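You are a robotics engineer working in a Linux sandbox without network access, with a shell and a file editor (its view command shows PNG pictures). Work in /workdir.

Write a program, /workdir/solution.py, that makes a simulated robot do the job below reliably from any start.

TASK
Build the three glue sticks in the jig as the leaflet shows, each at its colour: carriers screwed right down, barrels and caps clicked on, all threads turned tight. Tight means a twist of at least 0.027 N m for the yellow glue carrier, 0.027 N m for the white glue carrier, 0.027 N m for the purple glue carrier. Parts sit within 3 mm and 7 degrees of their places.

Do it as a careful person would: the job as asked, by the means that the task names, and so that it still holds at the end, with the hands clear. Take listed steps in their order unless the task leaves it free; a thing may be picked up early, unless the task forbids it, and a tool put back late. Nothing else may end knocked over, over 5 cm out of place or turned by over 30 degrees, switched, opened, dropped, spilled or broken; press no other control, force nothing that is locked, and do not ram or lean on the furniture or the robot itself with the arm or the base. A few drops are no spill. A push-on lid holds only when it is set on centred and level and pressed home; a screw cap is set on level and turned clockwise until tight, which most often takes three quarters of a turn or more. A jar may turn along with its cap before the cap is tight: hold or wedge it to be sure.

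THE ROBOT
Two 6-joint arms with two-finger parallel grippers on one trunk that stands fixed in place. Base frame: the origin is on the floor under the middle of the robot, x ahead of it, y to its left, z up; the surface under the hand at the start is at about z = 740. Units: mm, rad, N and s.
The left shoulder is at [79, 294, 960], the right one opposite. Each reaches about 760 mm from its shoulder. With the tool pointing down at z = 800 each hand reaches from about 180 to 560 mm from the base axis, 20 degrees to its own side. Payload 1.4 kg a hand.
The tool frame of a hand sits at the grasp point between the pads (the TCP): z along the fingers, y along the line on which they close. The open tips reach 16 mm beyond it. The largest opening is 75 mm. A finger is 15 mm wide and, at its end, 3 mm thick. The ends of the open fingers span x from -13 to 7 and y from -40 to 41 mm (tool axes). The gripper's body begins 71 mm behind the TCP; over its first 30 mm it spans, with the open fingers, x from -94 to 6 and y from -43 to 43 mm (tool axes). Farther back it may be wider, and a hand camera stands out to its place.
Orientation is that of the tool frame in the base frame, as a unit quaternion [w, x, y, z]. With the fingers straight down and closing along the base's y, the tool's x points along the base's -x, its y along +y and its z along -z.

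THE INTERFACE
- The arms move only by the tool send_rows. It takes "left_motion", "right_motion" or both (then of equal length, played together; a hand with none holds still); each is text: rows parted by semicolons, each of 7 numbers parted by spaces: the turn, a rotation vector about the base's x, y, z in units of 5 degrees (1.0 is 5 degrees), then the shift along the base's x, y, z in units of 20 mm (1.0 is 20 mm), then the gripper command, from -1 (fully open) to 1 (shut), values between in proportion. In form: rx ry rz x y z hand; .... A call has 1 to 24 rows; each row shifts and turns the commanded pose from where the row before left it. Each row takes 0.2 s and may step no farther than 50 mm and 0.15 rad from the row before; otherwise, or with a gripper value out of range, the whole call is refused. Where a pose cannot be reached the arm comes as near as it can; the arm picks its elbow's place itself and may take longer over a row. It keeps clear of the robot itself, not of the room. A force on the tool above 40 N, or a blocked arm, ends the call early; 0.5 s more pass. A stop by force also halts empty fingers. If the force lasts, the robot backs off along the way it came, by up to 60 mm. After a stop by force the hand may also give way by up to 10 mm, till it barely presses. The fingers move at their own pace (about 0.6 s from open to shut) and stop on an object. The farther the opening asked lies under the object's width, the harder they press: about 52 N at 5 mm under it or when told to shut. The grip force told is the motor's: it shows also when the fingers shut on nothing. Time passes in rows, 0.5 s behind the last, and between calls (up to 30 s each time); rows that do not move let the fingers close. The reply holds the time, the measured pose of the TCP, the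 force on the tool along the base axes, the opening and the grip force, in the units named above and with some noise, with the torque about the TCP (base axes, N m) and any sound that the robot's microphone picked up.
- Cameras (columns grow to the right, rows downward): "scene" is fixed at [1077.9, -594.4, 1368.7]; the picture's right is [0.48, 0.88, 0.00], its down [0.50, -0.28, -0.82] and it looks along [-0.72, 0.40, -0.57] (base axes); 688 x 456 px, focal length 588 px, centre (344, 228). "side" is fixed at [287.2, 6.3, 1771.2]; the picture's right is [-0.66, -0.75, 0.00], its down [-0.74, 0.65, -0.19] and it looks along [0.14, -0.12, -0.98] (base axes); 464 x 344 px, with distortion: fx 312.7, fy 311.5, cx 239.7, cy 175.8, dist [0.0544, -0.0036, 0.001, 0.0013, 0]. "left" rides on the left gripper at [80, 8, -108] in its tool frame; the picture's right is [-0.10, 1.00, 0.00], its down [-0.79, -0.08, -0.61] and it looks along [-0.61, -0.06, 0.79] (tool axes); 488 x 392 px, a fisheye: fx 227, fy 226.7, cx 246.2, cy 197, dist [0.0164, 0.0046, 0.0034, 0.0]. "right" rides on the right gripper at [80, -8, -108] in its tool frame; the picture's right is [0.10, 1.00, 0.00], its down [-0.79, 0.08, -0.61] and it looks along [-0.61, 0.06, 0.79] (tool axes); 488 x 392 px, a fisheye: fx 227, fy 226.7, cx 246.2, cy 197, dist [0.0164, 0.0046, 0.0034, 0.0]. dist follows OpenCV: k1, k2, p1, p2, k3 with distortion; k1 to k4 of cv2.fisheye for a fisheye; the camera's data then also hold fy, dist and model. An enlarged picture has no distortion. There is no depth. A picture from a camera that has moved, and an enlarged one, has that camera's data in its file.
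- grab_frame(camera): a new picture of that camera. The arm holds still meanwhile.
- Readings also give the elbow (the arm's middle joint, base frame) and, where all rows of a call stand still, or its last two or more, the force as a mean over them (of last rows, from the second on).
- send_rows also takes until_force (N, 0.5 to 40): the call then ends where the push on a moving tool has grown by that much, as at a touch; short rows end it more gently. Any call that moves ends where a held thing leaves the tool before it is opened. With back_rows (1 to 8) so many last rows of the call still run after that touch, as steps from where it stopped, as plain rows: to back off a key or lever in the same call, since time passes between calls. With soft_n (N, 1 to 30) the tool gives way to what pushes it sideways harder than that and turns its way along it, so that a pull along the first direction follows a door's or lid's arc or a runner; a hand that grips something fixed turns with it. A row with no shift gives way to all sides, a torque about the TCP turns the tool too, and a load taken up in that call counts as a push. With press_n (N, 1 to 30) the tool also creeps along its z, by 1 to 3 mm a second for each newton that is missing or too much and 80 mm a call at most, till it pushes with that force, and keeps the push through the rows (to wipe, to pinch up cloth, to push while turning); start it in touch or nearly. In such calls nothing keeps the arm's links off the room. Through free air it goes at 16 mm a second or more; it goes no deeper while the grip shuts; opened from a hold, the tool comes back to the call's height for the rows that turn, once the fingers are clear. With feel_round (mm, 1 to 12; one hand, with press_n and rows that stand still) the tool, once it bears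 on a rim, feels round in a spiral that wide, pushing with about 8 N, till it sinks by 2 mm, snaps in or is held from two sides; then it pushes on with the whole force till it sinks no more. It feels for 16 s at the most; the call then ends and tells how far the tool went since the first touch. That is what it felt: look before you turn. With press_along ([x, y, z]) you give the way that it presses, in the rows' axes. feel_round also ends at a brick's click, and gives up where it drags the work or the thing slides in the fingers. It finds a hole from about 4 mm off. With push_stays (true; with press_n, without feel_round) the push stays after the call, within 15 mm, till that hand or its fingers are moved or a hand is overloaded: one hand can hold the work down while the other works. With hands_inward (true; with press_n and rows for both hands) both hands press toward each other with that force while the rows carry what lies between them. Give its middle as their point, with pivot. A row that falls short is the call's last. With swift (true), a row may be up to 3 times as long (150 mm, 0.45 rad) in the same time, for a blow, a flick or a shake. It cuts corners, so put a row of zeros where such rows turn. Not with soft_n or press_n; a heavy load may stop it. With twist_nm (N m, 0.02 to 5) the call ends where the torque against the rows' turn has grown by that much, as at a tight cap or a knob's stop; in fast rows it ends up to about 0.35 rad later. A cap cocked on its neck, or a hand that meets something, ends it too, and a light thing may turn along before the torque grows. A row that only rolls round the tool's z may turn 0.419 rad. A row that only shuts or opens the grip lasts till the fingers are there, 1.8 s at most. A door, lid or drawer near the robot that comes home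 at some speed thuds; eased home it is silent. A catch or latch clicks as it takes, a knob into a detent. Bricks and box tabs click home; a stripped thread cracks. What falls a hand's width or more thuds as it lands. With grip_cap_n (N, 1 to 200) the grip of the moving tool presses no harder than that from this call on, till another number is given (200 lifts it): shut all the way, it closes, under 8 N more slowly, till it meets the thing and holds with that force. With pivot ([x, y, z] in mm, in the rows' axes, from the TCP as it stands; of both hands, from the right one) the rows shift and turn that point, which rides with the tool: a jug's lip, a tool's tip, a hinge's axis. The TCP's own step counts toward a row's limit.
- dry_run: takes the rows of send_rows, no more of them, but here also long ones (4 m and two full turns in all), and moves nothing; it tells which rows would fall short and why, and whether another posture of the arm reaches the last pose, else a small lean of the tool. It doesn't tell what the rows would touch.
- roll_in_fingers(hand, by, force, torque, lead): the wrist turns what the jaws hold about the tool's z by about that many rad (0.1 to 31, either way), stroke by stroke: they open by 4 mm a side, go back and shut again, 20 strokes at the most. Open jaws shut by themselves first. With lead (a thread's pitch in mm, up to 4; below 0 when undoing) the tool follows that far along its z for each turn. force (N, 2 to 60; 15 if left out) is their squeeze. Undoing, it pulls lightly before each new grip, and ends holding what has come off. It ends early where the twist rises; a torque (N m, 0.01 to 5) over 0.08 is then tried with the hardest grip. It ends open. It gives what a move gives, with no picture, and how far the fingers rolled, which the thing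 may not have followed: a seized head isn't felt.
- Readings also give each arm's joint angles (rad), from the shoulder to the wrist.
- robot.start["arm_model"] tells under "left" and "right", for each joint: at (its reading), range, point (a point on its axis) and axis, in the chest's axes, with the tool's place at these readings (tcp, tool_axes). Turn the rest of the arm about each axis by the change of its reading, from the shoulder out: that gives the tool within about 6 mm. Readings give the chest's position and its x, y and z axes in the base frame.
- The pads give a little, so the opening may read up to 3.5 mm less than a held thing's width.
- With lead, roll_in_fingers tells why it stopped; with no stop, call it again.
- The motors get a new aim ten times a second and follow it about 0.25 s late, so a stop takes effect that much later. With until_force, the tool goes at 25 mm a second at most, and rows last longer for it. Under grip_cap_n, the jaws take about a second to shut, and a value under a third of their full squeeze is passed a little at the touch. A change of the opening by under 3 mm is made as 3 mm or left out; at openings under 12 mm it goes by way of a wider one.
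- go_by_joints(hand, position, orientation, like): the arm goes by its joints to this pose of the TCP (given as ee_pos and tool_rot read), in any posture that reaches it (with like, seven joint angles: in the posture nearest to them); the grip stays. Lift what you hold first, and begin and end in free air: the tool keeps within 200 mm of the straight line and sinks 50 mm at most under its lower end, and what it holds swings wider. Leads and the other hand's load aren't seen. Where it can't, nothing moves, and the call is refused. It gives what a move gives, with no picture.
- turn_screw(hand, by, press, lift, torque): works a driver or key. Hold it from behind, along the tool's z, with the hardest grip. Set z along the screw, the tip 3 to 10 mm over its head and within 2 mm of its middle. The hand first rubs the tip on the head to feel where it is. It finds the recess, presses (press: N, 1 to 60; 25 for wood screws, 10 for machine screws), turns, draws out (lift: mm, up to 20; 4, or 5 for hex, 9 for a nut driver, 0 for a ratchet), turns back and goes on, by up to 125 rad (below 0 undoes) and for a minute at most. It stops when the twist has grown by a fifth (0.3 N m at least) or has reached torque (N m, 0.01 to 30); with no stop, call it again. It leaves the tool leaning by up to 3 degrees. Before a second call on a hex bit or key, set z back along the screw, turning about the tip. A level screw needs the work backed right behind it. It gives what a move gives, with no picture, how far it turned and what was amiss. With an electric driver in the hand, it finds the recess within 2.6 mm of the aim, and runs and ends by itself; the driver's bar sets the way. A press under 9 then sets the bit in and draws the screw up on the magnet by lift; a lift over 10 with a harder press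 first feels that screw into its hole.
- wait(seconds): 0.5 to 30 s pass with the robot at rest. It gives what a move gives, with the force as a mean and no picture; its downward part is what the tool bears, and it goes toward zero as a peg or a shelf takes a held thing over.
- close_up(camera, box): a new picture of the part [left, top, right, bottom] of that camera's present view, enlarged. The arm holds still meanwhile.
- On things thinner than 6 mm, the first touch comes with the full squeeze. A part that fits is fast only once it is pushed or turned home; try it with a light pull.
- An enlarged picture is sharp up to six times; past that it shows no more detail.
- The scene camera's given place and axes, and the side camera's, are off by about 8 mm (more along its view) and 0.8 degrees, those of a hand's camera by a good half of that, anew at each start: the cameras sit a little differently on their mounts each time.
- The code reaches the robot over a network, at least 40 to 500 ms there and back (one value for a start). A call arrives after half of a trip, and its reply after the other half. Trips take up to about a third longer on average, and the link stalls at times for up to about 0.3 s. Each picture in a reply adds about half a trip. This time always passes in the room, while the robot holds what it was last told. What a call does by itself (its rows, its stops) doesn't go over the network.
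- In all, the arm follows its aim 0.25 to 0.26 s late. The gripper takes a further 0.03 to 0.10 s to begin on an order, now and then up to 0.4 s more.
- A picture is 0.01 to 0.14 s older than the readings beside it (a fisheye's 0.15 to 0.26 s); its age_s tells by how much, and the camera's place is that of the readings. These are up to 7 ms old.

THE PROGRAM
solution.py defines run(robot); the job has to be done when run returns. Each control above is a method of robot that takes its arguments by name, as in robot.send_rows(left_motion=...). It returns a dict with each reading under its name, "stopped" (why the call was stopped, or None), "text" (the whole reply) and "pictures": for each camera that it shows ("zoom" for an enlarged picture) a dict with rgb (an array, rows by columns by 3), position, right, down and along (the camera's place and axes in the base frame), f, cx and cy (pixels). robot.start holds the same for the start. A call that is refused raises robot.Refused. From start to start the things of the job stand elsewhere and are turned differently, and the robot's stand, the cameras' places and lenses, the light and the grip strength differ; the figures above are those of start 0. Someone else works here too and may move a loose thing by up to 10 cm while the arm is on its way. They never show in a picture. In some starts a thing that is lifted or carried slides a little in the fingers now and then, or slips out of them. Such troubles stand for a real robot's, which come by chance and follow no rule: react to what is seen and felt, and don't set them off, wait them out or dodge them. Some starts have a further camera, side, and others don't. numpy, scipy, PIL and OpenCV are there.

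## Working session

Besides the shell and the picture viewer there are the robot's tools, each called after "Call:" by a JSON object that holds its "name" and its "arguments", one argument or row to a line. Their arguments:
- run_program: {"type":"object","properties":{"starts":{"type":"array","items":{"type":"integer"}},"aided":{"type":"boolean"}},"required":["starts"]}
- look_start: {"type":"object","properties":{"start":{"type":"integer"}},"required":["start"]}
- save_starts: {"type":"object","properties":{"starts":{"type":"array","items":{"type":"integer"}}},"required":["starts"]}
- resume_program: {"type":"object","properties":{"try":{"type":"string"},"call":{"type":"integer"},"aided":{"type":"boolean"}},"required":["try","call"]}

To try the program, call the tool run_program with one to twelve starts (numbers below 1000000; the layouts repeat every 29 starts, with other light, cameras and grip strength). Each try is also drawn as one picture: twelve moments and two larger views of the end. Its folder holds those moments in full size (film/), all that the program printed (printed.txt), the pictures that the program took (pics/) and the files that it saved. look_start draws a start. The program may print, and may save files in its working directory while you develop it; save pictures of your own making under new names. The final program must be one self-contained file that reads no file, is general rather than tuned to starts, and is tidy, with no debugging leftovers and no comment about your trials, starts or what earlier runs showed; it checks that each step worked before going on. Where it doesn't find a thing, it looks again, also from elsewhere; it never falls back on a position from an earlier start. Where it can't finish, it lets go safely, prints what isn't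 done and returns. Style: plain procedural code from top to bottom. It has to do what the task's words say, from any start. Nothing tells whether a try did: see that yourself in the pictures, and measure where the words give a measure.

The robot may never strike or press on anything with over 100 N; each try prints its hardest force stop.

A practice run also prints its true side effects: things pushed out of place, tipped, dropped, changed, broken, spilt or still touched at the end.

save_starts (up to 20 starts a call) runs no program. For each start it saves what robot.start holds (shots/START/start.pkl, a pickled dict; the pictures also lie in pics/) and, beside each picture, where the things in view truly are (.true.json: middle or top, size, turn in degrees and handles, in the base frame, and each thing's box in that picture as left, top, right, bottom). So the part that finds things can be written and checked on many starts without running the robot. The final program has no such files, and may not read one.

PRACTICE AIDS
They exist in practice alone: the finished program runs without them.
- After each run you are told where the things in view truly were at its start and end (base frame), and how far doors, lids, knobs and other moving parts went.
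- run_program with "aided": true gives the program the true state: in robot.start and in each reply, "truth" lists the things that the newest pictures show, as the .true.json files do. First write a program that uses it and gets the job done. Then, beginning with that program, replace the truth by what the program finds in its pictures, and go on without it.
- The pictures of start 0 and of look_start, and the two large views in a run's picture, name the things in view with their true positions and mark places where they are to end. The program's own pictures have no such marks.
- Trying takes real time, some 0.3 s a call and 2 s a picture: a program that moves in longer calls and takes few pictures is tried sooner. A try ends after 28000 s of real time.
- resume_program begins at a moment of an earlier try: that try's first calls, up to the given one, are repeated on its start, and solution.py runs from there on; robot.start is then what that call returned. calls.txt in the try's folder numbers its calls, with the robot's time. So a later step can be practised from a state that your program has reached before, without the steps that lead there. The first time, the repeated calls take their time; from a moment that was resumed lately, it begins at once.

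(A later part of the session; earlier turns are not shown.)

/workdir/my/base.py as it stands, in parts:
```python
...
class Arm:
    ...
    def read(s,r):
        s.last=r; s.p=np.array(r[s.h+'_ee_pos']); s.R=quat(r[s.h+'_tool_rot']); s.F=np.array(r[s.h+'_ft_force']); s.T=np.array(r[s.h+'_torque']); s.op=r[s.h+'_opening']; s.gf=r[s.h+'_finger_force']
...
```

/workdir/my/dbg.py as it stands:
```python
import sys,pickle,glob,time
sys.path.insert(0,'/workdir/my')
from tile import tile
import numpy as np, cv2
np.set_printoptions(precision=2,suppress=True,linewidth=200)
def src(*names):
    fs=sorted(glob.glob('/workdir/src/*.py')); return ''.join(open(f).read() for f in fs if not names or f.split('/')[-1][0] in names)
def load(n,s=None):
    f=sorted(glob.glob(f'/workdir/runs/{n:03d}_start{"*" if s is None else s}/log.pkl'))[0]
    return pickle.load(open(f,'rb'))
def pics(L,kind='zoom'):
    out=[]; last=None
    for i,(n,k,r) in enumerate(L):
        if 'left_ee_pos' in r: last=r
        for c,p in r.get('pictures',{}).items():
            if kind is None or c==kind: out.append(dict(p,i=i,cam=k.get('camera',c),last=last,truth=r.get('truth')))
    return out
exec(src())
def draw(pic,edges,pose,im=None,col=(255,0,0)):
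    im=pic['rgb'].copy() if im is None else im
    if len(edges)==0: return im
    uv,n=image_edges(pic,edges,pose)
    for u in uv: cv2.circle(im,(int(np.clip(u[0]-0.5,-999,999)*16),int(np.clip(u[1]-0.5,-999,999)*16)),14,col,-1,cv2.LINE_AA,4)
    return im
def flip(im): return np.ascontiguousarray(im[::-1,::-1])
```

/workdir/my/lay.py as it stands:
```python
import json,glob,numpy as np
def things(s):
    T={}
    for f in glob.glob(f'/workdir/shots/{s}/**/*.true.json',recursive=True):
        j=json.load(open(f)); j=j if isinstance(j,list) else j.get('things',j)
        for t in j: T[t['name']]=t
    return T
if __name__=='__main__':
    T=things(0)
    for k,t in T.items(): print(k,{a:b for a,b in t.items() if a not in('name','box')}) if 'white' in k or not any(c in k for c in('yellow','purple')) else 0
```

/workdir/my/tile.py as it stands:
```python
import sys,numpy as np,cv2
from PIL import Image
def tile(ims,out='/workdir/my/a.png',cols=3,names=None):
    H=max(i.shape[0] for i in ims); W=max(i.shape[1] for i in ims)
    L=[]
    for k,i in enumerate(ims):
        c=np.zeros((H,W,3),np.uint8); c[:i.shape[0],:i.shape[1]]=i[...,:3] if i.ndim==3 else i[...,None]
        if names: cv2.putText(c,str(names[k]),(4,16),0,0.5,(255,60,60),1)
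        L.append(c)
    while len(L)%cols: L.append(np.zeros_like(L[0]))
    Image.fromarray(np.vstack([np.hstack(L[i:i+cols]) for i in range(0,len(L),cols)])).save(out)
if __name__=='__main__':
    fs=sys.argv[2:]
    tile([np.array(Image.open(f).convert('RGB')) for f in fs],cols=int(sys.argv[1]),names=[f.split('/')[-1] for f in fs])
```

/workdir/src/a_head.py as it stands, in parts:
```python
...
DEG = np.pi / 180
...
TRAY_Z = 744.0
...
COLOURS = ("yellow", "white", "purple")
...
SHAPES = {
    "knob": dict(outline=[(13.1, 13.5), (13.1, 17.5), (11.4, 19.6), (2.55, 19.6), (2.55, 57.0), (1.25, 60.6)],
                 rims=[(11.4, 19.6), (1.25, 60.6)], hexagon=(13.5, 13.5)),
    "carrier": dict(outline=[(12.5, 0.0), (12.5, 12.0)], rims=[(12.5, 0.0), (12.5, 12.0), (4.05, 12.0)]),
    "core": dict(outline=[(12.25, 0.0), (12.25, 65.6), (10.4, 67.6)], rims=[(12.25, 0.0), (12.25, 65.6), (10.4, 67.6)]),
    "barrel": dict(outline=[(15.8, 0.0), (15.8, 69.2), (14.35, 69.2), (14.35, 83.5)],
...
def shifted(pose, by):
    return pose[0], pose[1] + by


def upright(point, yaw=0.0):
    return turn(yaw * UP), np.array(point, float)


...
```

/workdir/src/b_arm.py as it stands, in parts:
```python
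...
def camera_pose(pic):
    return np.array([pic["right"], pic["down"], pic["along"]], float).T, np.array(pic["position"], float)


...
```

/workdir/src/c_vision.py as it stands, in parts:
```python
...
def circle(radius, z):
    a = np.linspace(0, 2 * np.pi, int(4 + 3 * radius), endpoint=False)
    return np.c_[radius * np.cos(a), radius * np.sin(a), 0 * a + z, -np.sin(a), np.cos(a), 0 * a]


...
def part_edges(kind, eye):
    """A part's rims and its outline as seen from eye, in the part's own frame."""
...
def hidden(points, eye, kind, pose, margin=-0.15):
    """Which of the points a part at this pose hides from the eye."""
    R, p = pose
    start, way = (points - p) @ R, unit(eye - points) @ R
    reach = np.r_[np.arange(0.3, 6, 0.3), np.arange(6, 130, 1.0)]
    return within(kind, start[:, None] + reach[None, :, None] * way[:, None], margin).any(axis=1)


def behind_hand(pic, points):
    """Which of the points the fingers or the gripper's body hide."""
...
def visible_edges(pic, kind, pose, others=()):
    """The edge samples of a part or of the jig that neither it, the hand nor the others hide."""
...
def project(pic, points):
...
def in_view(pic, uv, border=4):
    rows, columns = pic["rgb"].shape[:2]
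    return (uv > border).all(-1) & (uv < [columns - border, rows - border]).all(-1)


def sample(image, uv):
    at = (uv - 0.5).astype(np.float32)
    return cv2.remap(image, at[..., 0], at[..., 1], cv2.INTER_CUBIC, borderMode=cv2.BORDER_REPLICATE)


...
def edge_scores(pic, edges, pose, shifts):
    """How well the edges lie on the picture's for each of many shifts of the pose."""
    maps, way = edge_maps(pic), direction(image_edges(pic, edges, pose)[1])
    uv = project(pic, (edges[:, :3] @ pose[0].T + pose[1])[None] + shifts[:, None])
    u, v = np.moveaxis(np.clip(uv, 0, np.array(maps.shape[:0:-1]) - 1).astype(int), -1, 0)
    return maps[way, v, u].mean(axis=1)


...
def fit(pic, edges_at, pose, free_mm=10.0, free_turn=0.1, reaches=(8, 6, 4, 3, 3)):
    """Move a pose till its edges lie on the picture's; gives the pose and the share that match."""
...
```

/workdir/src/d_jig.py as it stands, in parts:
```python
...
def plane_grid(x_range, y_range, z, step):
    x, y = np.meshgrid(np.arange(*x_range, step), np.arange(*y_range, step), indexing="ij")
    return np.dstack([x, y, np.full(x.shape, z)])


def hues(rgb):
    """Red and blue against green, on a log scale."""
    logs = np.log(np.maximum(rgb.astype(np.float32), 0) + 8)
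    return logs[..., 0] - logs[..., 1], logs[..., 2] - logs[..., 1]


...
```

View /workdir/my/a.png

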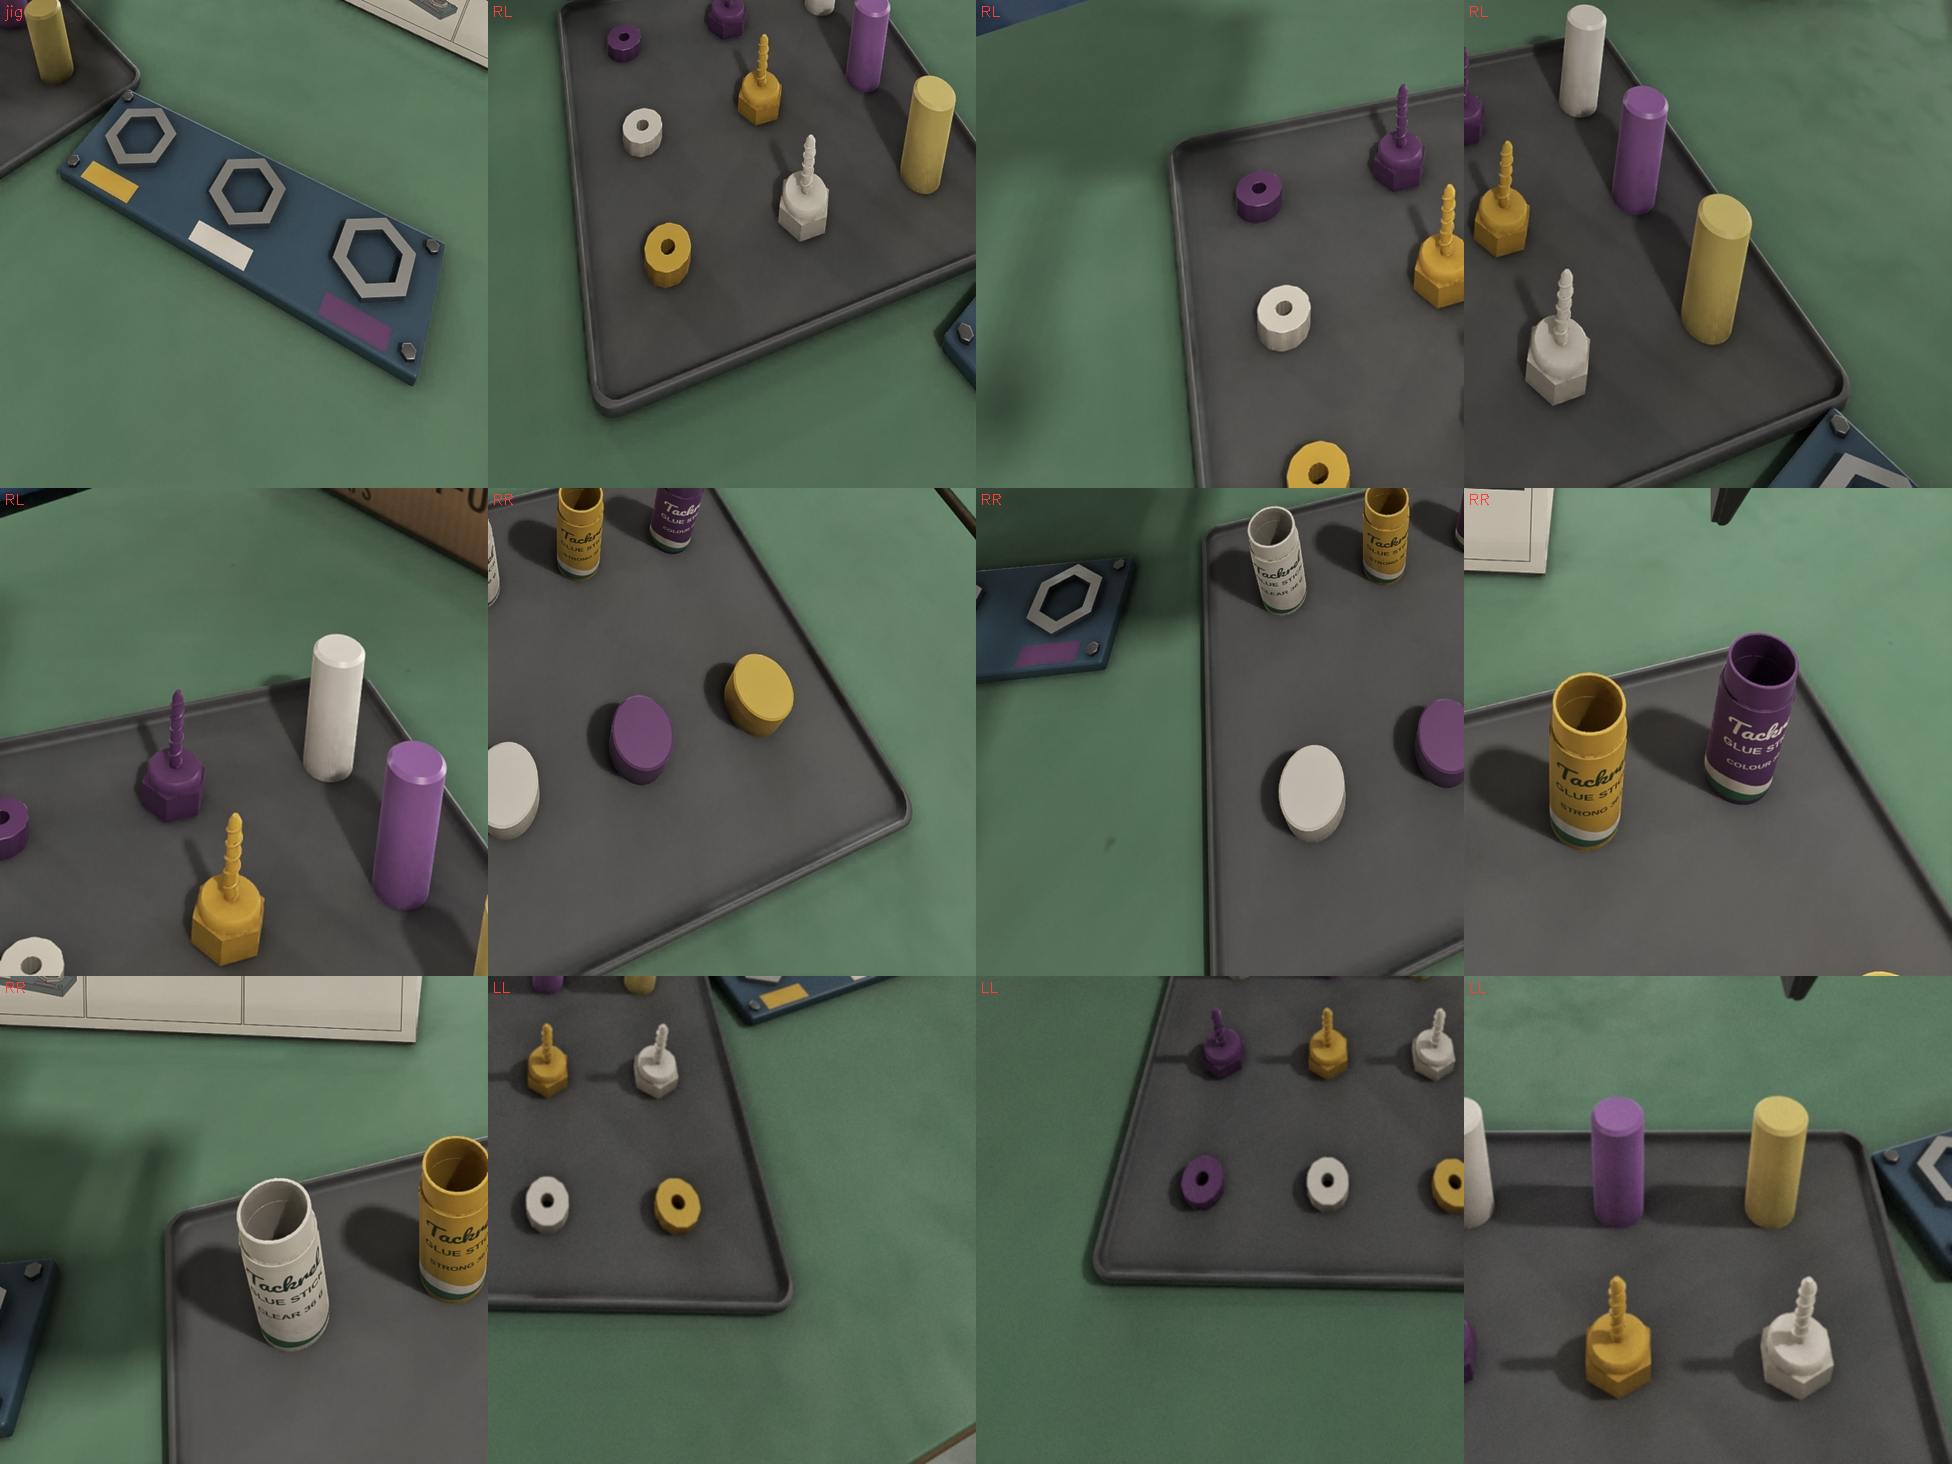

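```bash
cd /workdir && cat > src/e_parts.py <<'E'


# ---------------------------------------------------------------- finding the parts

def height_of(kind):
    return SHAPES[kind]["outline"][-1][1]


def radius_of(kind):
    return SHAPES[kind]["outline"][0][0]


def colour_at(pic, points):
    """The colour that most of these points show, or None."""
    uv = project(pic, points)
    uv = uv[in_view(pic, uv) & ~behind_hand(pic, points)]
    if len(uv) < 8:
        return None
    red, blue = hues(sample(pic["rgb"], uv[None])[0])
    yellow, purple = (blue < -0.36) & (red > 0), (blue > 0.08) & (red + blue > 0.3)
    shares = {"yellow": yellow.mean(), "purple": purple.mean(), "white": (~yellow & ~purple & (red > -0.14)).mean()}
    colour = max(shares, key=shares.get)
    return colour if shares[colour] > 0.55 else None


def colour_of(pic, kind, pose):
    body = min(height_of(kind), 17.0) if kind == "knob" else height_of(kind)
    points = np.vstack([circle(0.7 * radius_of(kind), share * body)[:, :3] for share in (0.35, 0.6, 0.85)])
    return colour_at(pic, points @ pose[0].T + pose[1])


def scan(pic, kind, centre, half):
    """Parts of this kind that stand within the square round centre, each as (match, colour, pose)."""
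    def edges_at(pose):
        return visible_edges(pic, kind, pose)

    grid = plane_grid((-half, half), (-half, half), 0.0, 2.0)
    poses = [upright(centre, yaw) for yaw in (np.arange(4) * 15 * DEG if kind == "knob" else [0.0])]
    scores = []
    for pose in poses:
        edges = part_edges(kind, pose[0].T @ (pic["position"] - centre))
        edges = edges[~hidden(edges[:, :3] @ pose[0].T + centre, pic["position"], kind, pose)]
        scores.append([edge_scores(pic, edges[::1 + len(edges) // 90], pose, row) for row in grid])
    which, scores = np.argmax(scores, axis=0), np.max(scores, axis=0)
    finds = []
    for _ in range(4):
        at = np.unravel_index(scores.argmax(), scores.shape)
        if scores[at] < 0.2:
            break
        guess = shifted(poses[which[at]], grid[at])
        pose, match = fit(pic, edges_at, guess, [5, 5, 0.3], [0.01, 0.01, 0.2 if kind == "knob" else 1e-4], (6, 4, 3))
        finds.append((match, colour_of(pic, kind, pose), pose, scores[at]))
        scores[np.linalg.norm(grid - grid[at], axis=2) < 22] = 0
    return finds
E
cd my; cat > fs.py <<'E'
from dbg import *
from lay import things
NAMES={'knob':'twist knob','carrier':'glue carrier','core':'glue core','barrel':'stick barrel','cap':'sample cap'}
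good={k:[] for k in NAMES}; bad={k:[] for k in NAMES}
for d in sorted(glob.glob('/workdir/runs/025_*')):
    s=int(d.split('start')[1]); T=things(s); N=pickle.load(open(d+'/notes.pkl','rb'))
    best={}; t0=time.process_time()
    for n in N:
        if n[0]!='tile': continue
        pic=n[2]
        for kind in NAMES:
            for m,c,pose,sc in scan(pic,kind,np.r_[pic['centre'][:2],TRAY_Z],85):
                near=min(COLOURS,key=lambda c:np.linalg.norm(np.array(T[c+' '+NAMES[kind]]['centre'][:2])-pose[1][:2]))
                e=pose[1][:2]-T[near+' '+NAMES[kind]]['centre'][:2]
                if np.linalg.norm(e)<25:
                    if m>best.get((n[1],kind,near),(0,))[0]: best[n[1],kind,near]=(m,c,e,sc)
                else: bad[kind].append((round(m,2),round(sc,2),c,s,n[1]))
    print(s,'%.1fs'%(time.process_time()-t0))
    for tag in ('RL','LL','RR'):
        o=''
        for kind in (('barrel','cap') if tag=='RR' else ('knob','carrier','core')):
            for c in COLOURS:
                b=best.get((tag,kind,c)); o+=' %s/%s '%(kind[:3],c[0])+('MISSING' if b is None else '%.2f %.2f%s (%d,%d)'%(b[0],b[3],'' if b[1]==c else ' COL=%s'%b[1],*b[2]))
        print('  ',tag,o)
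for k in bad: print(k,sorted(bad[k],key=lambda b:-b[0])[:8])
E
python3 fs.py
```

```text
10 6.7s
   RL  kno/y 0.75 0.74 (-1,4) kno/w 0.76 0.70 (-1,4) kno/p 0.76 0.68 (0,5) car/y 0.87 0.95 (-2,4) car/w 0.89 0.95 (-1,5) car/p 0.83 0.94 (0,5) cor/y 0.91 0.87 (-1,4) cor/w 0.93 0.82 (0,5) cor/p 0.96 0.78 (0,4)
   LL  kno/y 0.81 0.71 (-5,2) kno/w 0.81 0.72 (-5,4) kno/p 0.76 0.64 (-4,1) car/y 0.66 0.93 (-4,4) car/w 0.71 0.88 (-3,3) car/p 0.66 0.92 (-2,2) cor/y 0.94 0.88 (-7,4) cor/w 0.91 0.79 (-6,1) cor/p 0.96 0.82 (-6,3)
   RR  bar/y 0.93 0.93 (-1,-1) bar/w 0.94 0.84 (-2,-1) bar/p 0.83 0.90 (0,-1) cap/y 0.84 0.94 (-1,-2) cap/w 0.76 0.89 (-2,-2) cap/p 0.87 0.86 (-1,-2)
12 6.9s
   RL  kno/y 0.70 0.77 (0,3) kno/w 0.71 0.69 (0,2) kno/p 0.76 0.73 (0,4) car/y 0.90 0.95 (0,2) car/w 0.91 0.92 (-1,2) car/p 0.89 0.87 (0,3) cor/y 0.90 0.86 (0,2) cor/w 0.93 0.84 (1,3) cor/p 0.96 0.86 (0,3)
   LL  kno/y 0.64 0.70 (-15,5) kno/w 0.83 0.78 (-15,6) kno/p 0.51 0.67 (-15,4) car/y 0.62 0.94 (-15,5) car/w MISSING car/p MISSING cor/y 0.96 0.85 (-16,6) cor/w 0.92 0.77 (-15,5) cor/p 0.94 0.82 (-16,6)
   RR  bar/y 0.85 0.88 (-1,-3) bar/w 0.82 0.80 (-4,-3) bar/p 0.77 0.86 (-3,-3) cap/y 0.82 0.92 (-2,-4) cap/w 0.72 0.89 (-3,-3) cap/p 0.77 0.89 (-2,-4)
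14 6.7s
   RL  kno/y 0.79 0.82 (-10,1) kno/w 0.83 0.76 (-11,0) kno/p 0.83 0.74 (-10,1) car/y 0.95 0.97 (-11,0) car/w 0.98 0.48 (-10,0) car/p 0.91 0.96 (-10,1) cor/y 0.91 0.86 (-10,0) cor/w 0.95 0.82 (-9,0) cor/p 0.96 0.86 (-10,0)
   LL  kno/y 0.80 0.52 (8,-2) kno/w 0.79 0.69 (8,-2) kno/p 0.79 0.69 (8,-2) car/y 0.75 0.97 (9,-1) car/w 0.77 0.87 (10,-2) car/p 0.71 0.90 (10,-2) cor/y 0.93 0.84 (7,-2) cor/w 0.94 0.83 (8,-3) cor/p 0.94 0.89 (7,-3)
   RR  bar/y 0.96 0.91 (-14,-11) bar/w 0.95 0.87 (-14,-9) bar/p 0.73 0.87 (-12,-12) cap/y 0.75 0.93 (-14,-11) cap/w 0.74 0.86 (-14,-10) cap/p 0.78 0.92 (-14,-11)
16 6.5s
   RL  kno/y 0.73 0.70 (0,9) kno/w 0.76 0.64 (1,8) kno/p 0.54 0.67 (1,9) car/y 0.77 0.95 (0,8) car/w 0.90 0.88 (0,8) car/p 0.86 0.93 (0,9) cor/y 0.89 0.82 (1,9) cor/w 0.93 0.85 (0,10) cor/p 0.94 0.90 (1,10)
   LL  kno/y 0.81 0.73 (4,-2) kno/w 0.83 0.73 (3,-1) kno/p 0.85 0.66 (6,-3) car/y 0.68 0.95 (4,0) car/w 0.69 0.89 (6,-2) car/p 0.76 0.92 (7,-2) cor/y 0.92 0.87 (2,-2) cor/w 0.94 0.85 (4,-4) cor/p 0.94 0.87 (3,-2)
   RR  bar/y 0.94 0.90 (2,7) bar/w 0.92 0.91 (2,6) bar/p 0.83 0.86 (4,7) cap/y 0.84 0.95 (4,5) cap/w 0.76 0.86 (2,5) cap/p 0.88 0.94 (3,5)
21 6.7s
   RL  kno/y 0.85 0.75 (0,4) kno/w 0.86 0.77 (0,3) kno/p 0.89 0.72 (0,5) car/y 0.91 0.97 (-1,3) car/w 0.99 0.86 (-1,4) car/p 0.95 0.94 (-1,4) cor/y 0.56 0.47 (-15,-5) cor/w 0.95 0.82 (0,4) cor/p 0.97 0.81 (0,4)
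   LL  kno/y 0.78 0.79 (-1,-4) kno/w 0.85 0.83 (-2,-3) kno/p 0.75 0.72 (0,-3) car/y 0.69 0.97 (-1,-2) car/w 0.74 0.94 (-1,-3) car/p 0.64 0.88 (0,-3) cor/y 0.36 0.41 (-12,-1) cor/w 0.92 0.80 (0,-5) cor/p 0.95 0.74 (-2,-4)
   RR  bar/y 0.93 0.86 (-6,-3) bar/w 0.86 0.89 (-6,-2) bar/p 0.82 0.85 (-5,-3) cap/y 0.84 0.97 (-5,-4) cap/w 0.83 0.97 (-6,-3) cap/p 0.86 0.84 (-6,-3)
3 6.4s
   RL  kno/y 0.84 0.77 (-1,3) kno/w 0.82 0.71 (-2,1) kno/p 0.66 0.73 (0,4) car/y 0.93 0.99 (-3,2) car/w 0.96 0.93 (-2,3) car/p 0.96 0.92 (-1,4) cor/y 0.94 0.86 (-1,1) cor/w 0.92 0.83 (0,3) cor/p 0.95 0.89 (0,1)
   LL  kno/y 0.88 0.80 (3,4) kno/w 0.92 0.75 (3,5) kno/p 0.74 0.68 (4,4) car/y 0.65 0.97 (2,5) car/w 0.72 0.91 (4,5) car/p 0.63 0.61 (4,5) cor/y 0.96 0.87 (2,4) cor/w 0.94 0.72 (3,2) cor/p 0.96 0.89 (3,3)
   RR  bar/y 0.91 0.42 (-6,-6) bar/w 0.91 0.90 (-4,-6) bar/p 0.93 0.78 (-5,-8) cap/y 0.85 0.93 (-7,-5) cap/w 0.73 0.86 (-6,-5) cap/p 0.79 0.81 (-7,-5)
5 6.6s
   RL  kno/y 0.76 0.79 (4,-1) kno/w 0.72 0.72 (4,-2) kno/p 0.81 0.67 (4,0) car/y 0.90 0.98 (3,-2) car/w 0.91 0.88 (3,-2) car/p 0.83 0.84 (4,-1) cor/y 0.95 0.86 (5,-2) cor/w 0.48 0.43 (1,-8) cor/p 0.93 0.90 (4,-1)
   LL  kno/y 0.77 0.77 (10,8) kno/w 0.88 0.72 (9,8) kno/p 0.75 0.58 (12,7) car/y 0.67 0.97 (9,9) car/w 0.73 0.90 (11,8) car/p 0.58 0.85 (11,8) cor/y 0.92 0.88 (9,7) cor/w MISSING cor/p 0.92 0.88 (10,7)
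   RR  bar/y 0.94 0.87 (0,-9) bar/w 0.93 0.89 (-1,-9) bar/p 0.90 0.68 (0,-9) cap/y 0.71 0.96 (-1,-9) cap/w 0.75 0.90 (0,-9) cap/p 0.74 0.92 (0,-9)
7 6.0s
   RL  kno/y 0.81 0.77 (6,0) kno/w 0.76 0.74 (4,0) kno/p 0.76 0.73 (6,0) car/y 0.72 0.89 (4,0) car/w 0.88 0.90 (6,0) car/p 0.80 0.90 (6,0) cor/y 0.88 0.86 (5,-1) cor/w 0.93 0.84 (6,0) cor/p 0.95 0.87 (6,-1)
   LL  kno/y 0.76 0.75 (-2,0) kno/w 0.78 0.71 (-3,0) kno/p 0.73 0.68 (-2,0) car/y 0.70 0.85 (-2,0) car/w 0.71 0.93 (-1,0) car/p 0.93 0.49 (-2,0) cor/y 0.94 0.81 (-4,0) cor/w 0.93 0.81 (-3,-1) cor/p 0.94 0.88 (-3,-1)
   RR  bar/y 0.83 0.90 (1,-6) bar/w 0.88 0.88 (-1,-6) bar/p 0.87 0.76 (0,-6) cap/y 0.82 0.97 (0,-5) cap/w 0.89 0.70 (-1,-5) cap/p 0.76 0.89 (-1,-5)
knob [(0.65, np.float64(0.5), 'purple', 5, 'RR'), (0.64, np.float64(0.55), 'purple', 5, 'RR'), (0.63, np.float64(0.44), 'purple', 10, 'RR'), (0.62, np.float64(0.51), 'yellow', 5, 'RR'), (0.62, np.float64(0.51), 'purple', 7, 'RR'), (0.59, np.float64(0.46), 'yellow', 5, 'RR'), (0.57, np.float64(0.46), 'yellow', 10, 'RR'), (0.57, np.float64(0.4), 'white', 14, 'RR')]
carrier [(0.85, np.float64(0.69), 'white', 3, 'RL'), (0.76, np.float64(0.73), 'purple', 3, 'LL'), (0.75, np.float64(0.53), 'purple', 5, 'RL'), (0.74, np.float64(0.75), 'purple', 12, 'LL'), (0.74, np.float64(0.69), 'yellow', 3, 'RL'), (0.74, np.float64(0.69), 'white', 7, 'LL'), (0.73, np.float64(0.81), 'yellow', 12, 'LL'), (0.71, np.float64(0.71), 'white', 12, 'LL')]
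core [(0.65, np.float64(0.57), 'purple', 5, 'RR'), (0.61, np.float64(0.59), 'purple', 12, 'LL'), (0.61, np.float64(0.48), 'yellow', 3, 'RR'), (0.6, np.float64(0.3), 'white', 12, 'RL'), (0.59, np.float64(0.49), None, 12, 'RL'), (0.58, np.float64(0.44), 'purple', 10, 'RR'), (0.58, np.float64(0.56), 'purple', 12, 'RR'), (0.58, np.float64(0.46), 'purple', 5, 'RR')]
barrel [(0.5, np.float64(0.55), 'purple', 3, 'RR'), (0.49, np.float64(0.3), 'white', 12, 'RL'), (0.48, np.float64(0.31), 'white', 12, 'RL'), (0.48, np.float64(0.63), 'white', 12, 'RR'), (0.48, np.float64(0.55), 'purple', 21, 'RR'), (0.48, np.float64(0.53), 'purple', 21, 'RR'), (0.48, np.float64(0.6), 'purple', 5, 'RR'), (0.46, np.float64(0.53), 'white', 10, 'RR')]
cap [(0.82, np.float64(0.81), 'purple', 21, 'RR'), (0.76, np.float64(0.8), 'white', 7, 'RR'), (0.75, np.float64(0.82), 'purple', 5, 'RR'), (0.74, np.float64(0.81), 'white', 10, 'RR'), (0.74, np.float64(0.83), 'purple', 3, 'RR'), (0.74, np.float64(0.82), 'purple', 7, 'RR'), (0.7, np.float64(0.81), 'yellow', 14, 'RR'), (0.7, np.float64(0.79), 'white', 14, 'RR')]
```

```bash
cd /workdir && python3 - <<'E'
s=open('src/e_parts.py').read()
s=s.replace('''def scan(pic''','''def stands_out(pic, kind, pose):
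    """The share of a part's outline beyond which the picture no longer looks like the part."""
    top = 19.0 if kind == "knob" else height_of(kind)

    def outline(grown):
        rims = np.vstack([circle(radius_of(kind) + grown, z)[:, :3] for z in (-grown / 2, top + grown / 2)])
        uv = project(pic, rims @ pose[0].T + pose[1]).astype(np.float32)
        uv = cv2.convexHull(uv)[:, 0]
        uv = np.vstack([uv, uv[:1]])
        way = np.r_[0, np.cumsum(np.linalg.norm(np.diff(uv, axis=0), axis=1))]
        uv = np.stack([np.interp(np.linspace(0, way[-1], 60), way, part) for part in uv.T], -1)
        return np.log(np.maximum(sample(pic["rgb"], uv[None])[0], 8.0)) @ [[1, 2, 0], [1, -2, -2], [1, 0, 2]]

    inside, outside = outline(-3.0), outline(5.0)
    part, ground = np.median(inside, axis=0), np.median(outside, axis=0)
    return np.mean((outside - ground) @ (part - ground) < 0.5 * np.sum((part - ground) ** 2))


def scan(pic''').replace("pose, scores[at]))","pose, stands_out(pic, kind, pose)))")
open('src/e_parts.py','w').write(s)
E
cd my; sed -i 's/key=lambda b:-b\[0\])\[:8\]/key=lambda b:-b[0]*b[1]**2)[:8]/; s/round(sc,2)/round(float(sc),2)/' fs.py; python3 fs.py | sed 's/ ([-0-9,]*)//g'
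```

```text
10 7.7s
   RL  kno/y 0.75 0.95 kno/w 0.76 0.93 kno/p 0.76 0.97 car/y 0.87 1.00 car/w 0.89 1.00 car/p 0.83 1.00 cor/y 0.91 0.97 cor/w 0.93 0.98 cor/p 0.96 1.00
   LL  kno/y 0.81 0.95 kno/w 0.81 0.95 kno/p 0.76 0.95 car/y 0.66 1.00 car/w 0.71 1.00 car/p 0.66 1.00 cor/y 0.94 0.97 cor/w 0.91 0.83 cor/p 0.96 1.00
   RR  bar/y 0.93 1.00 bar/w 0.94 0.70 bar/p 0.83 0.95 cap/y 0.84 1.00 cap/w 0.76 1.00 cap/p 0.87 1.00
12 6.9s
   RL  kno/y 0.70 0.93 kno/w 0.71 0.95 kno/p 0.76 0.97 car/y 0.90 1.00 car/w 0.91 1.00 car/p 0.89 1.00 cor/y 0.90 0.92 cor/w 0.93 1.00 cor/p 0.96 0.98
   LL  kno/y 0.64 1.00 kno/w 0.83 0.98 kno/p 0.51 1.00 car/y 0.62 1.00 car/w MISSING car/p MISSING cor/y 0.96 0.98 cor/w 0.92 0.98 cor/p 0.94 0.97
   RR  bar/y 0.85 1.00 bar/w 0.82 0.75 bar/p 0.77 0.90 cap/y 0.82 1.00 cap/w 0.72 1.00 cap/p 0.77 1.00
14 6.5s
   RL  kno/y 0.79 0.95 kno/w 0.83 0.95 kno/p 0.83 0.97 car/y 0.95 1.00 car/w 0.98 1.00 car/p 0.91 1.00 cor/y 0.91 0.83 cor/w 0.95 1.00 cor/p 0.96 1.00
   LL  kno/y 0.80 0.77 kno/w 0.79 0.93 kno/p 0.79 0.82 car/y 0.75 1.00 car/w 0.77 1.00 car/p 0.71 1.00 cor/y 0.93 0.70 cor/w 0.94 0.93 cor/p 0.94 1.00
   RR  bar/y 0.96 0.95 bar/w 0.95 0.80 bar/p 0.73 0.85 cap/y 0.75 1.00 cap/w 0.74 1.00 cap/p 0.78 1.00
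16 6.3s
   RL  kno/y 0.73 0.95 kno/w 0.76 0.93 kno/p 0.54 0.95 car/y 0.77 1.00 car/w 0.90 1.00 car/p 0.86 1.00 cor/y 0.89 1.00 cor/w 0.93 1.00 cor/p 0.94 0.98
   LL  kno/y 0.81 0.95 kno/w 0.83 0.95 kno/p 0.85 0.80 car/y 0.68 1.00 car/w 0.69 1.00 car/p 0.76 1.00 cor/y 0.92 0.93 cor/w 0.94 0.63 cor/p 0.94 1.00
   RR  bar/y 0.94 1.00 bar/w 0.92 0.88 bar/p 0.83 0.83 cap/y 0.84 1.00 cap/w 0.76 1.00 cap/p 0.88 1.00
21 6.1s
   RL  kno/y 0.85 0.95 kno/w 0.86 0.95 kno/p 0.89 0.97 car/y 0.91 1.00 car/w 0.99 1.00 car/p 0.95 1.00 cor/y 0.56 0.72 cor/w 0.95 1.00 cor/p 0.97 1.00
   LL  kno/y 0.78 0.95 kno/w 0.85 0.95 kno/p 0.75 0.93 car/y 0.69 1.00 car/w 0.74 1.00 car/p 0.64 1.00 cor/y 0.36 0.67 cor/w 0.92 1.00 cor/p 0.95 0.77
   RR  bar/y 0.93 1.00 bar/w 0.86 0.95 bar/p 0.82 0.93 cap/y 0.84 1.00 cap/w 0.83 1.00 cap/p 0.86 1.00
3 6.0s
   RL  kno/y 0.84 0.95 kno/w 0.82 0.95 kno/p 0.66 0.95 car/y 0.93 1.00 car/w 0.96 1.00 car/p 0.96 1.00 cor/y 0.94 0.68 cor/w 0.92 1.00 cor/p 0.95 0.97
   LL  kno/y 0.88 0.95 kno/w 0.92 0.95 kno/p 0.74 1.00 car/y 0.65 1.00 car/w 0.72 1.00 car/p 0.63 0.83 cor/y 0.96 0.67 cor/w 0.94 0.98 cor/p 0.96 0.80
   RR  bar/y 0.91 0.70 bar/w 0.91 0.78 bar/p 0.93 0.90 cap/y 0.85 1.00 cap/w 0.73 1.00 cap/p 0.79 1.00
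5 6.2s
   RL  kno/y 0.76 0.95 kno/w 0.72 0.95 kno/p 0.81 0.95 car/y 0.90 1.00 car/w 0.91 1.00 car/p 0.83 1.00 cor/y 0.95 1.00 cor/w 0.48 0.92 cor/p 0.93 1.00
   LL  kno/y 0.77 0.95 kno/w 0.88 0.93 kno/p 0.75 0.98 car/y 0.67 1.00 car/w 0.73 1.00 car/p 0.58 1.00 cor/y 0.92 0.98 cor/w MISSING cor/p 0.92 1.00
   RR  bar/y 0.94 0.95 bar/w 0.93 0.75 bar/p 0.90 0.72 cap/y 0.71 1.00 cap/w 0.75 1.00 cap/p 0.74 1.00
7 6.6s
   RL  kno/y 0.81 0.95 kno/w 0.76 0.95 kno/p 0.76 0.95 car/y 0.72 1.00 car/w 0.88 1.00 car/p 0.80 1.00 cor/y 0.88 0.98 cor/w 0.93 1.00 cor/p 0.95 0.98
   LL  kno/y 0.76 0.95 kno/w 0.78 0.95 kno/p 0.73 0.97 car/y 0.70 1.00 car/w 0.71 1.00 car/p 0.93 0.83 cor/y 0.94 1.00 cor/w 0.93 0.98 cor/p 0.94 1.00
   RR  bar/y 0.83 1.00 bar/w 0.88 0.67 bar/p 0.87 0.88 cap/y 0.82 1.00 cap/w 0.89 1.00 cap/p 0.76 1.00
knob [(0.54, 1.0, 'white', 12, 'RL'), (0.5, 1.0, 'white', 12, 'RL'), (0.47, 1.0, 'purple', 5, 'RL'), (0.47, 1.0, 'white', 5, 'LL'), (0.46, 1.0, 'yellow', 5, 'LL'), (0.45, 1.0, 'white', 10, 'LL'), (0.44, 1.0, 'white', 21, 'LL'), (0.44, 1.0, 'yellow', 21, 'LL')]
carrier [(0.76, 1.0, 'purple', 3, 'LL'), (0.74, 1.0, 'purple', 12, 'LL'), (0.85, 0.93, 'white', 3, 'RL'), (0.73, 1.0, 'yellow', 12, 'LL'), (0.69, 1.0, 'yellow', 12, 'LL'), (0.71, 0.98, 'white', 12, 'LL'), (0.74, 0.95, 'white', 7, 'LL'), (0.75, 0.92, 'purple', 5, 'RL')]
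core [(0.61, 1.0, 'purple', 12, 'LL'), (0.52, 1.0, 'purple', 5, 'LL'), (0.53, 0.98, 'yellow', 3, 'LL'), (0.5, 1.0, 'yellow', 12, 'LL'), (0.5, 1.0, 'white', 5, 'LL'), (0.51, 0.97, 'yellow', 10, 'RL'), (0.47, 1.0, 'white', 12, 'LL'), (0.46, 1.0, 'purple', 3, 'LL')]
barrel [(0.5, 1.0, 'purple', 3, 'RR'), (0.48, 1.0, 'white', 12, 'RR'), (0.46, 1.0, 'yellow', 5, 'RR'), (0.48, 0.97, 'purple', 21, 'RR'), (0.45, 1.0, 'purple', 12, 'RR'), (0.44, 1.0, 'purple', 10, 'RR'), (0.43, 1.0, 'purple', 10, 'RR'), (0.43, 1.0, 'yellow', 12, 'RR')]
cap [(0.74, 0.92, 'purple', 7, 'RR'), (0.75, 0.87, 'purple', 5, 'RR'), (0.7, 0.85, 'yellow', 14, 'RR'), (0.69, 0.85, 'purple', 14, 'RR'), (0.61, 0.88, 'white', 12, 'RR'), (0.64, 0.85, 'yellow', 3, 'RR'), (0.56, 0.9, 'white', 14, 'RR'), (0.7, 0.8, 'yellow', 5, 'RR')]
```

```bash
cd /workdir/my && python3 - <<'E'
from dbg import *
for r in (12,13,14,15,16,18,22):
    N=pickle.load(open(glob.glob('/workdir/runs/%03d_*/notes.pkl'%r)[0],'rb'))
    print(r,[(i,n[0][0],n[1],int(n[2]['f'])) for i,n in enumerate(N)])
E
```

```text
12 [(0, 'g', 'knob', 811), (1, 'j', 'jig', 811), (2, 'g', 'knob', 801), (3, 'j', 'jig', 801), (4, 'g', 'knob', 795), (5, 'j', 'jig', 795), (6, 'g', 'knob', 802), (7, 'j', 'jig', 802), (8, 'g', 'knob', 792), (9, 'j', 'jig', 792), (10, 'g', 'knob', 795), (11, 'j', 'jig', 795), (12, 'g', 'knob', 795), (13, 'j', 'jig', 795), (14, 'g', 'knob', 785), (15, 'j', 'jig', 785), (16, 'g', 'knob', 777), (17, 'j', 'jig', 777), (18, 'g', 'knob', 775), (19, 'j', 'jig', 775), (20, 'g', 'knob', 776), (21, 'j', 'jig', 776)]
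13 [(0, 'g', 'knob', 774), (1, 'j', 'jig', 774), (2, 'g', 'knob', 855), (3, 'j', 'jig', 855), (4, 'g', 'knob', 938), (5, 'j', 'jig', 938), (6, 'g', 'carrier', 1044), (7, 'g', 'carrier', 1037), (8, 'g', 'carrier', 1060), (9, 'g', 'carrier', 320), (10, 'g', 'knob', 320)]
14 [(0, 'g', 'knob', 774), (1, 'j', 'jig', 774), (2, 'g', 'knob', 855), (3, 'j', 'jig', 855), (4, 'g', 'knob', 930), (5, 'j', 'jig', 930), (6, 'g', 'carrier', 1217), (7, 'g', 'carrier', 1260), (8, 'g', 'carrier', 1271), (9, 'g', 'carrier', 729), (10, 'g', 'knob', 729), (11, 'g', 'carrier', 721), (12, 'g', 'knob', 721), (13, 'g', 'carrier', 850), (14, 'g', 'carrier', 837), (15, 'g', 'carrier', 824), (16, 'g', 'carrier', 806), (17, 'g', 'carrier', 785)]
15 [(0, 's', 'carrier', 697), (1, 's', 'carrier', 733), (2, 's', 'carrier', 741), (3, 's', 'carrier', 724), (4, 's', 'carrier', 742), (5, 's', 'carrier', 759), (6, 's', 'carrier', 748), (7, 's', 'carrier', 757), (8, 's', 'carrier', 770), (9, 's', 'carrier', 756), (10, 's', 'carrier', 759), (11, 's', 'carrier', 772), (12, 's', 'carrier', 777), (13, 's', 'carrier', 767), (14, 's', 'carrier', 796), (15, 's', 'carrier', 776)]
16 [(0, 's', 'carrier', 808), (1, 's', 'carrier', 813), (2, 's', 'carrier', 840), (3, 's', 'carrier', 847), (4, 's', 'carrier', 875), (5, 's', 'carrier', 862), (6, 's', 'carrier', 901), (7, 's', 'carrier', 908), (8, 's', 'carrier', 938), (9, 's', 'carrier', 935), (10, 's', 'carrier', 970)]
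18 [(0, 'g', 'core', 694), (1, 'g', 'core', 803), (2, 'g', 'core', 795), (3, 'g', 'core', 361), (4, 'g', 'core', 368), (5, 'g', 'core', 382), (6, 'g', 'core', 408), (7, 'g', 'core', 436), (8, 'g', 'core', 464), (9, 'g', 'core', 462), (10, 's', 'core', 559), (11, 's', 'core', 566), (12, 's', 'core', 574), (13, 's', 'core', 444)]
22 [(0, 'g', 'barrel', 643), (1, 'g', 'barrel', 636), (2, 'g', 'barrel', 607), (3, 'g', 'barrel', 264), (4, 'g', 'barrel', 253), (5, 'g', 'barrel', 421), (6, 'g', 'barrel', 437), (7, 'g', 'barrel', 449), (8, 'g', 'barrel', 452), (9, 'g', 'barrel', 455), (10, 'g', 'barrel', 458), (11, 'g', 'barrel', 457), (12, 'g', 'barrel', 452), (13, 'g', 'barrel', 451), (14, 'g', 'barrel', 441), (15, 'g', 'barrel', 443), (16, 's', 'barrel', 594), (17, 's', 'barrel', 589), (18, 's', 'barrel', 590), (19, 's', 'barrel', 519)]
```

```bash
cd /workdir/my && python3 - <<'E'
from dbg import *
ims=[]
def L(r): return pickle.load(open(glob.glob('/workdir/runs/%03d_*/notes.pkl'%r)[0],'rb'))
for r,i in ((14,6),(14,8),(13,4),(16,10),(22,1),(22,2)):
    n=L(r)[i]; im=flip(n[2]['rgb']); g=(255*(im/255.)**0.7).astype(np.uint8); ims.append(cv2.resize(g,None,fx=1.3,fy=1.3,interpolation=cv2.INTER_CUBIC))
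tile(ims)
E
```

```text
(no output)
```

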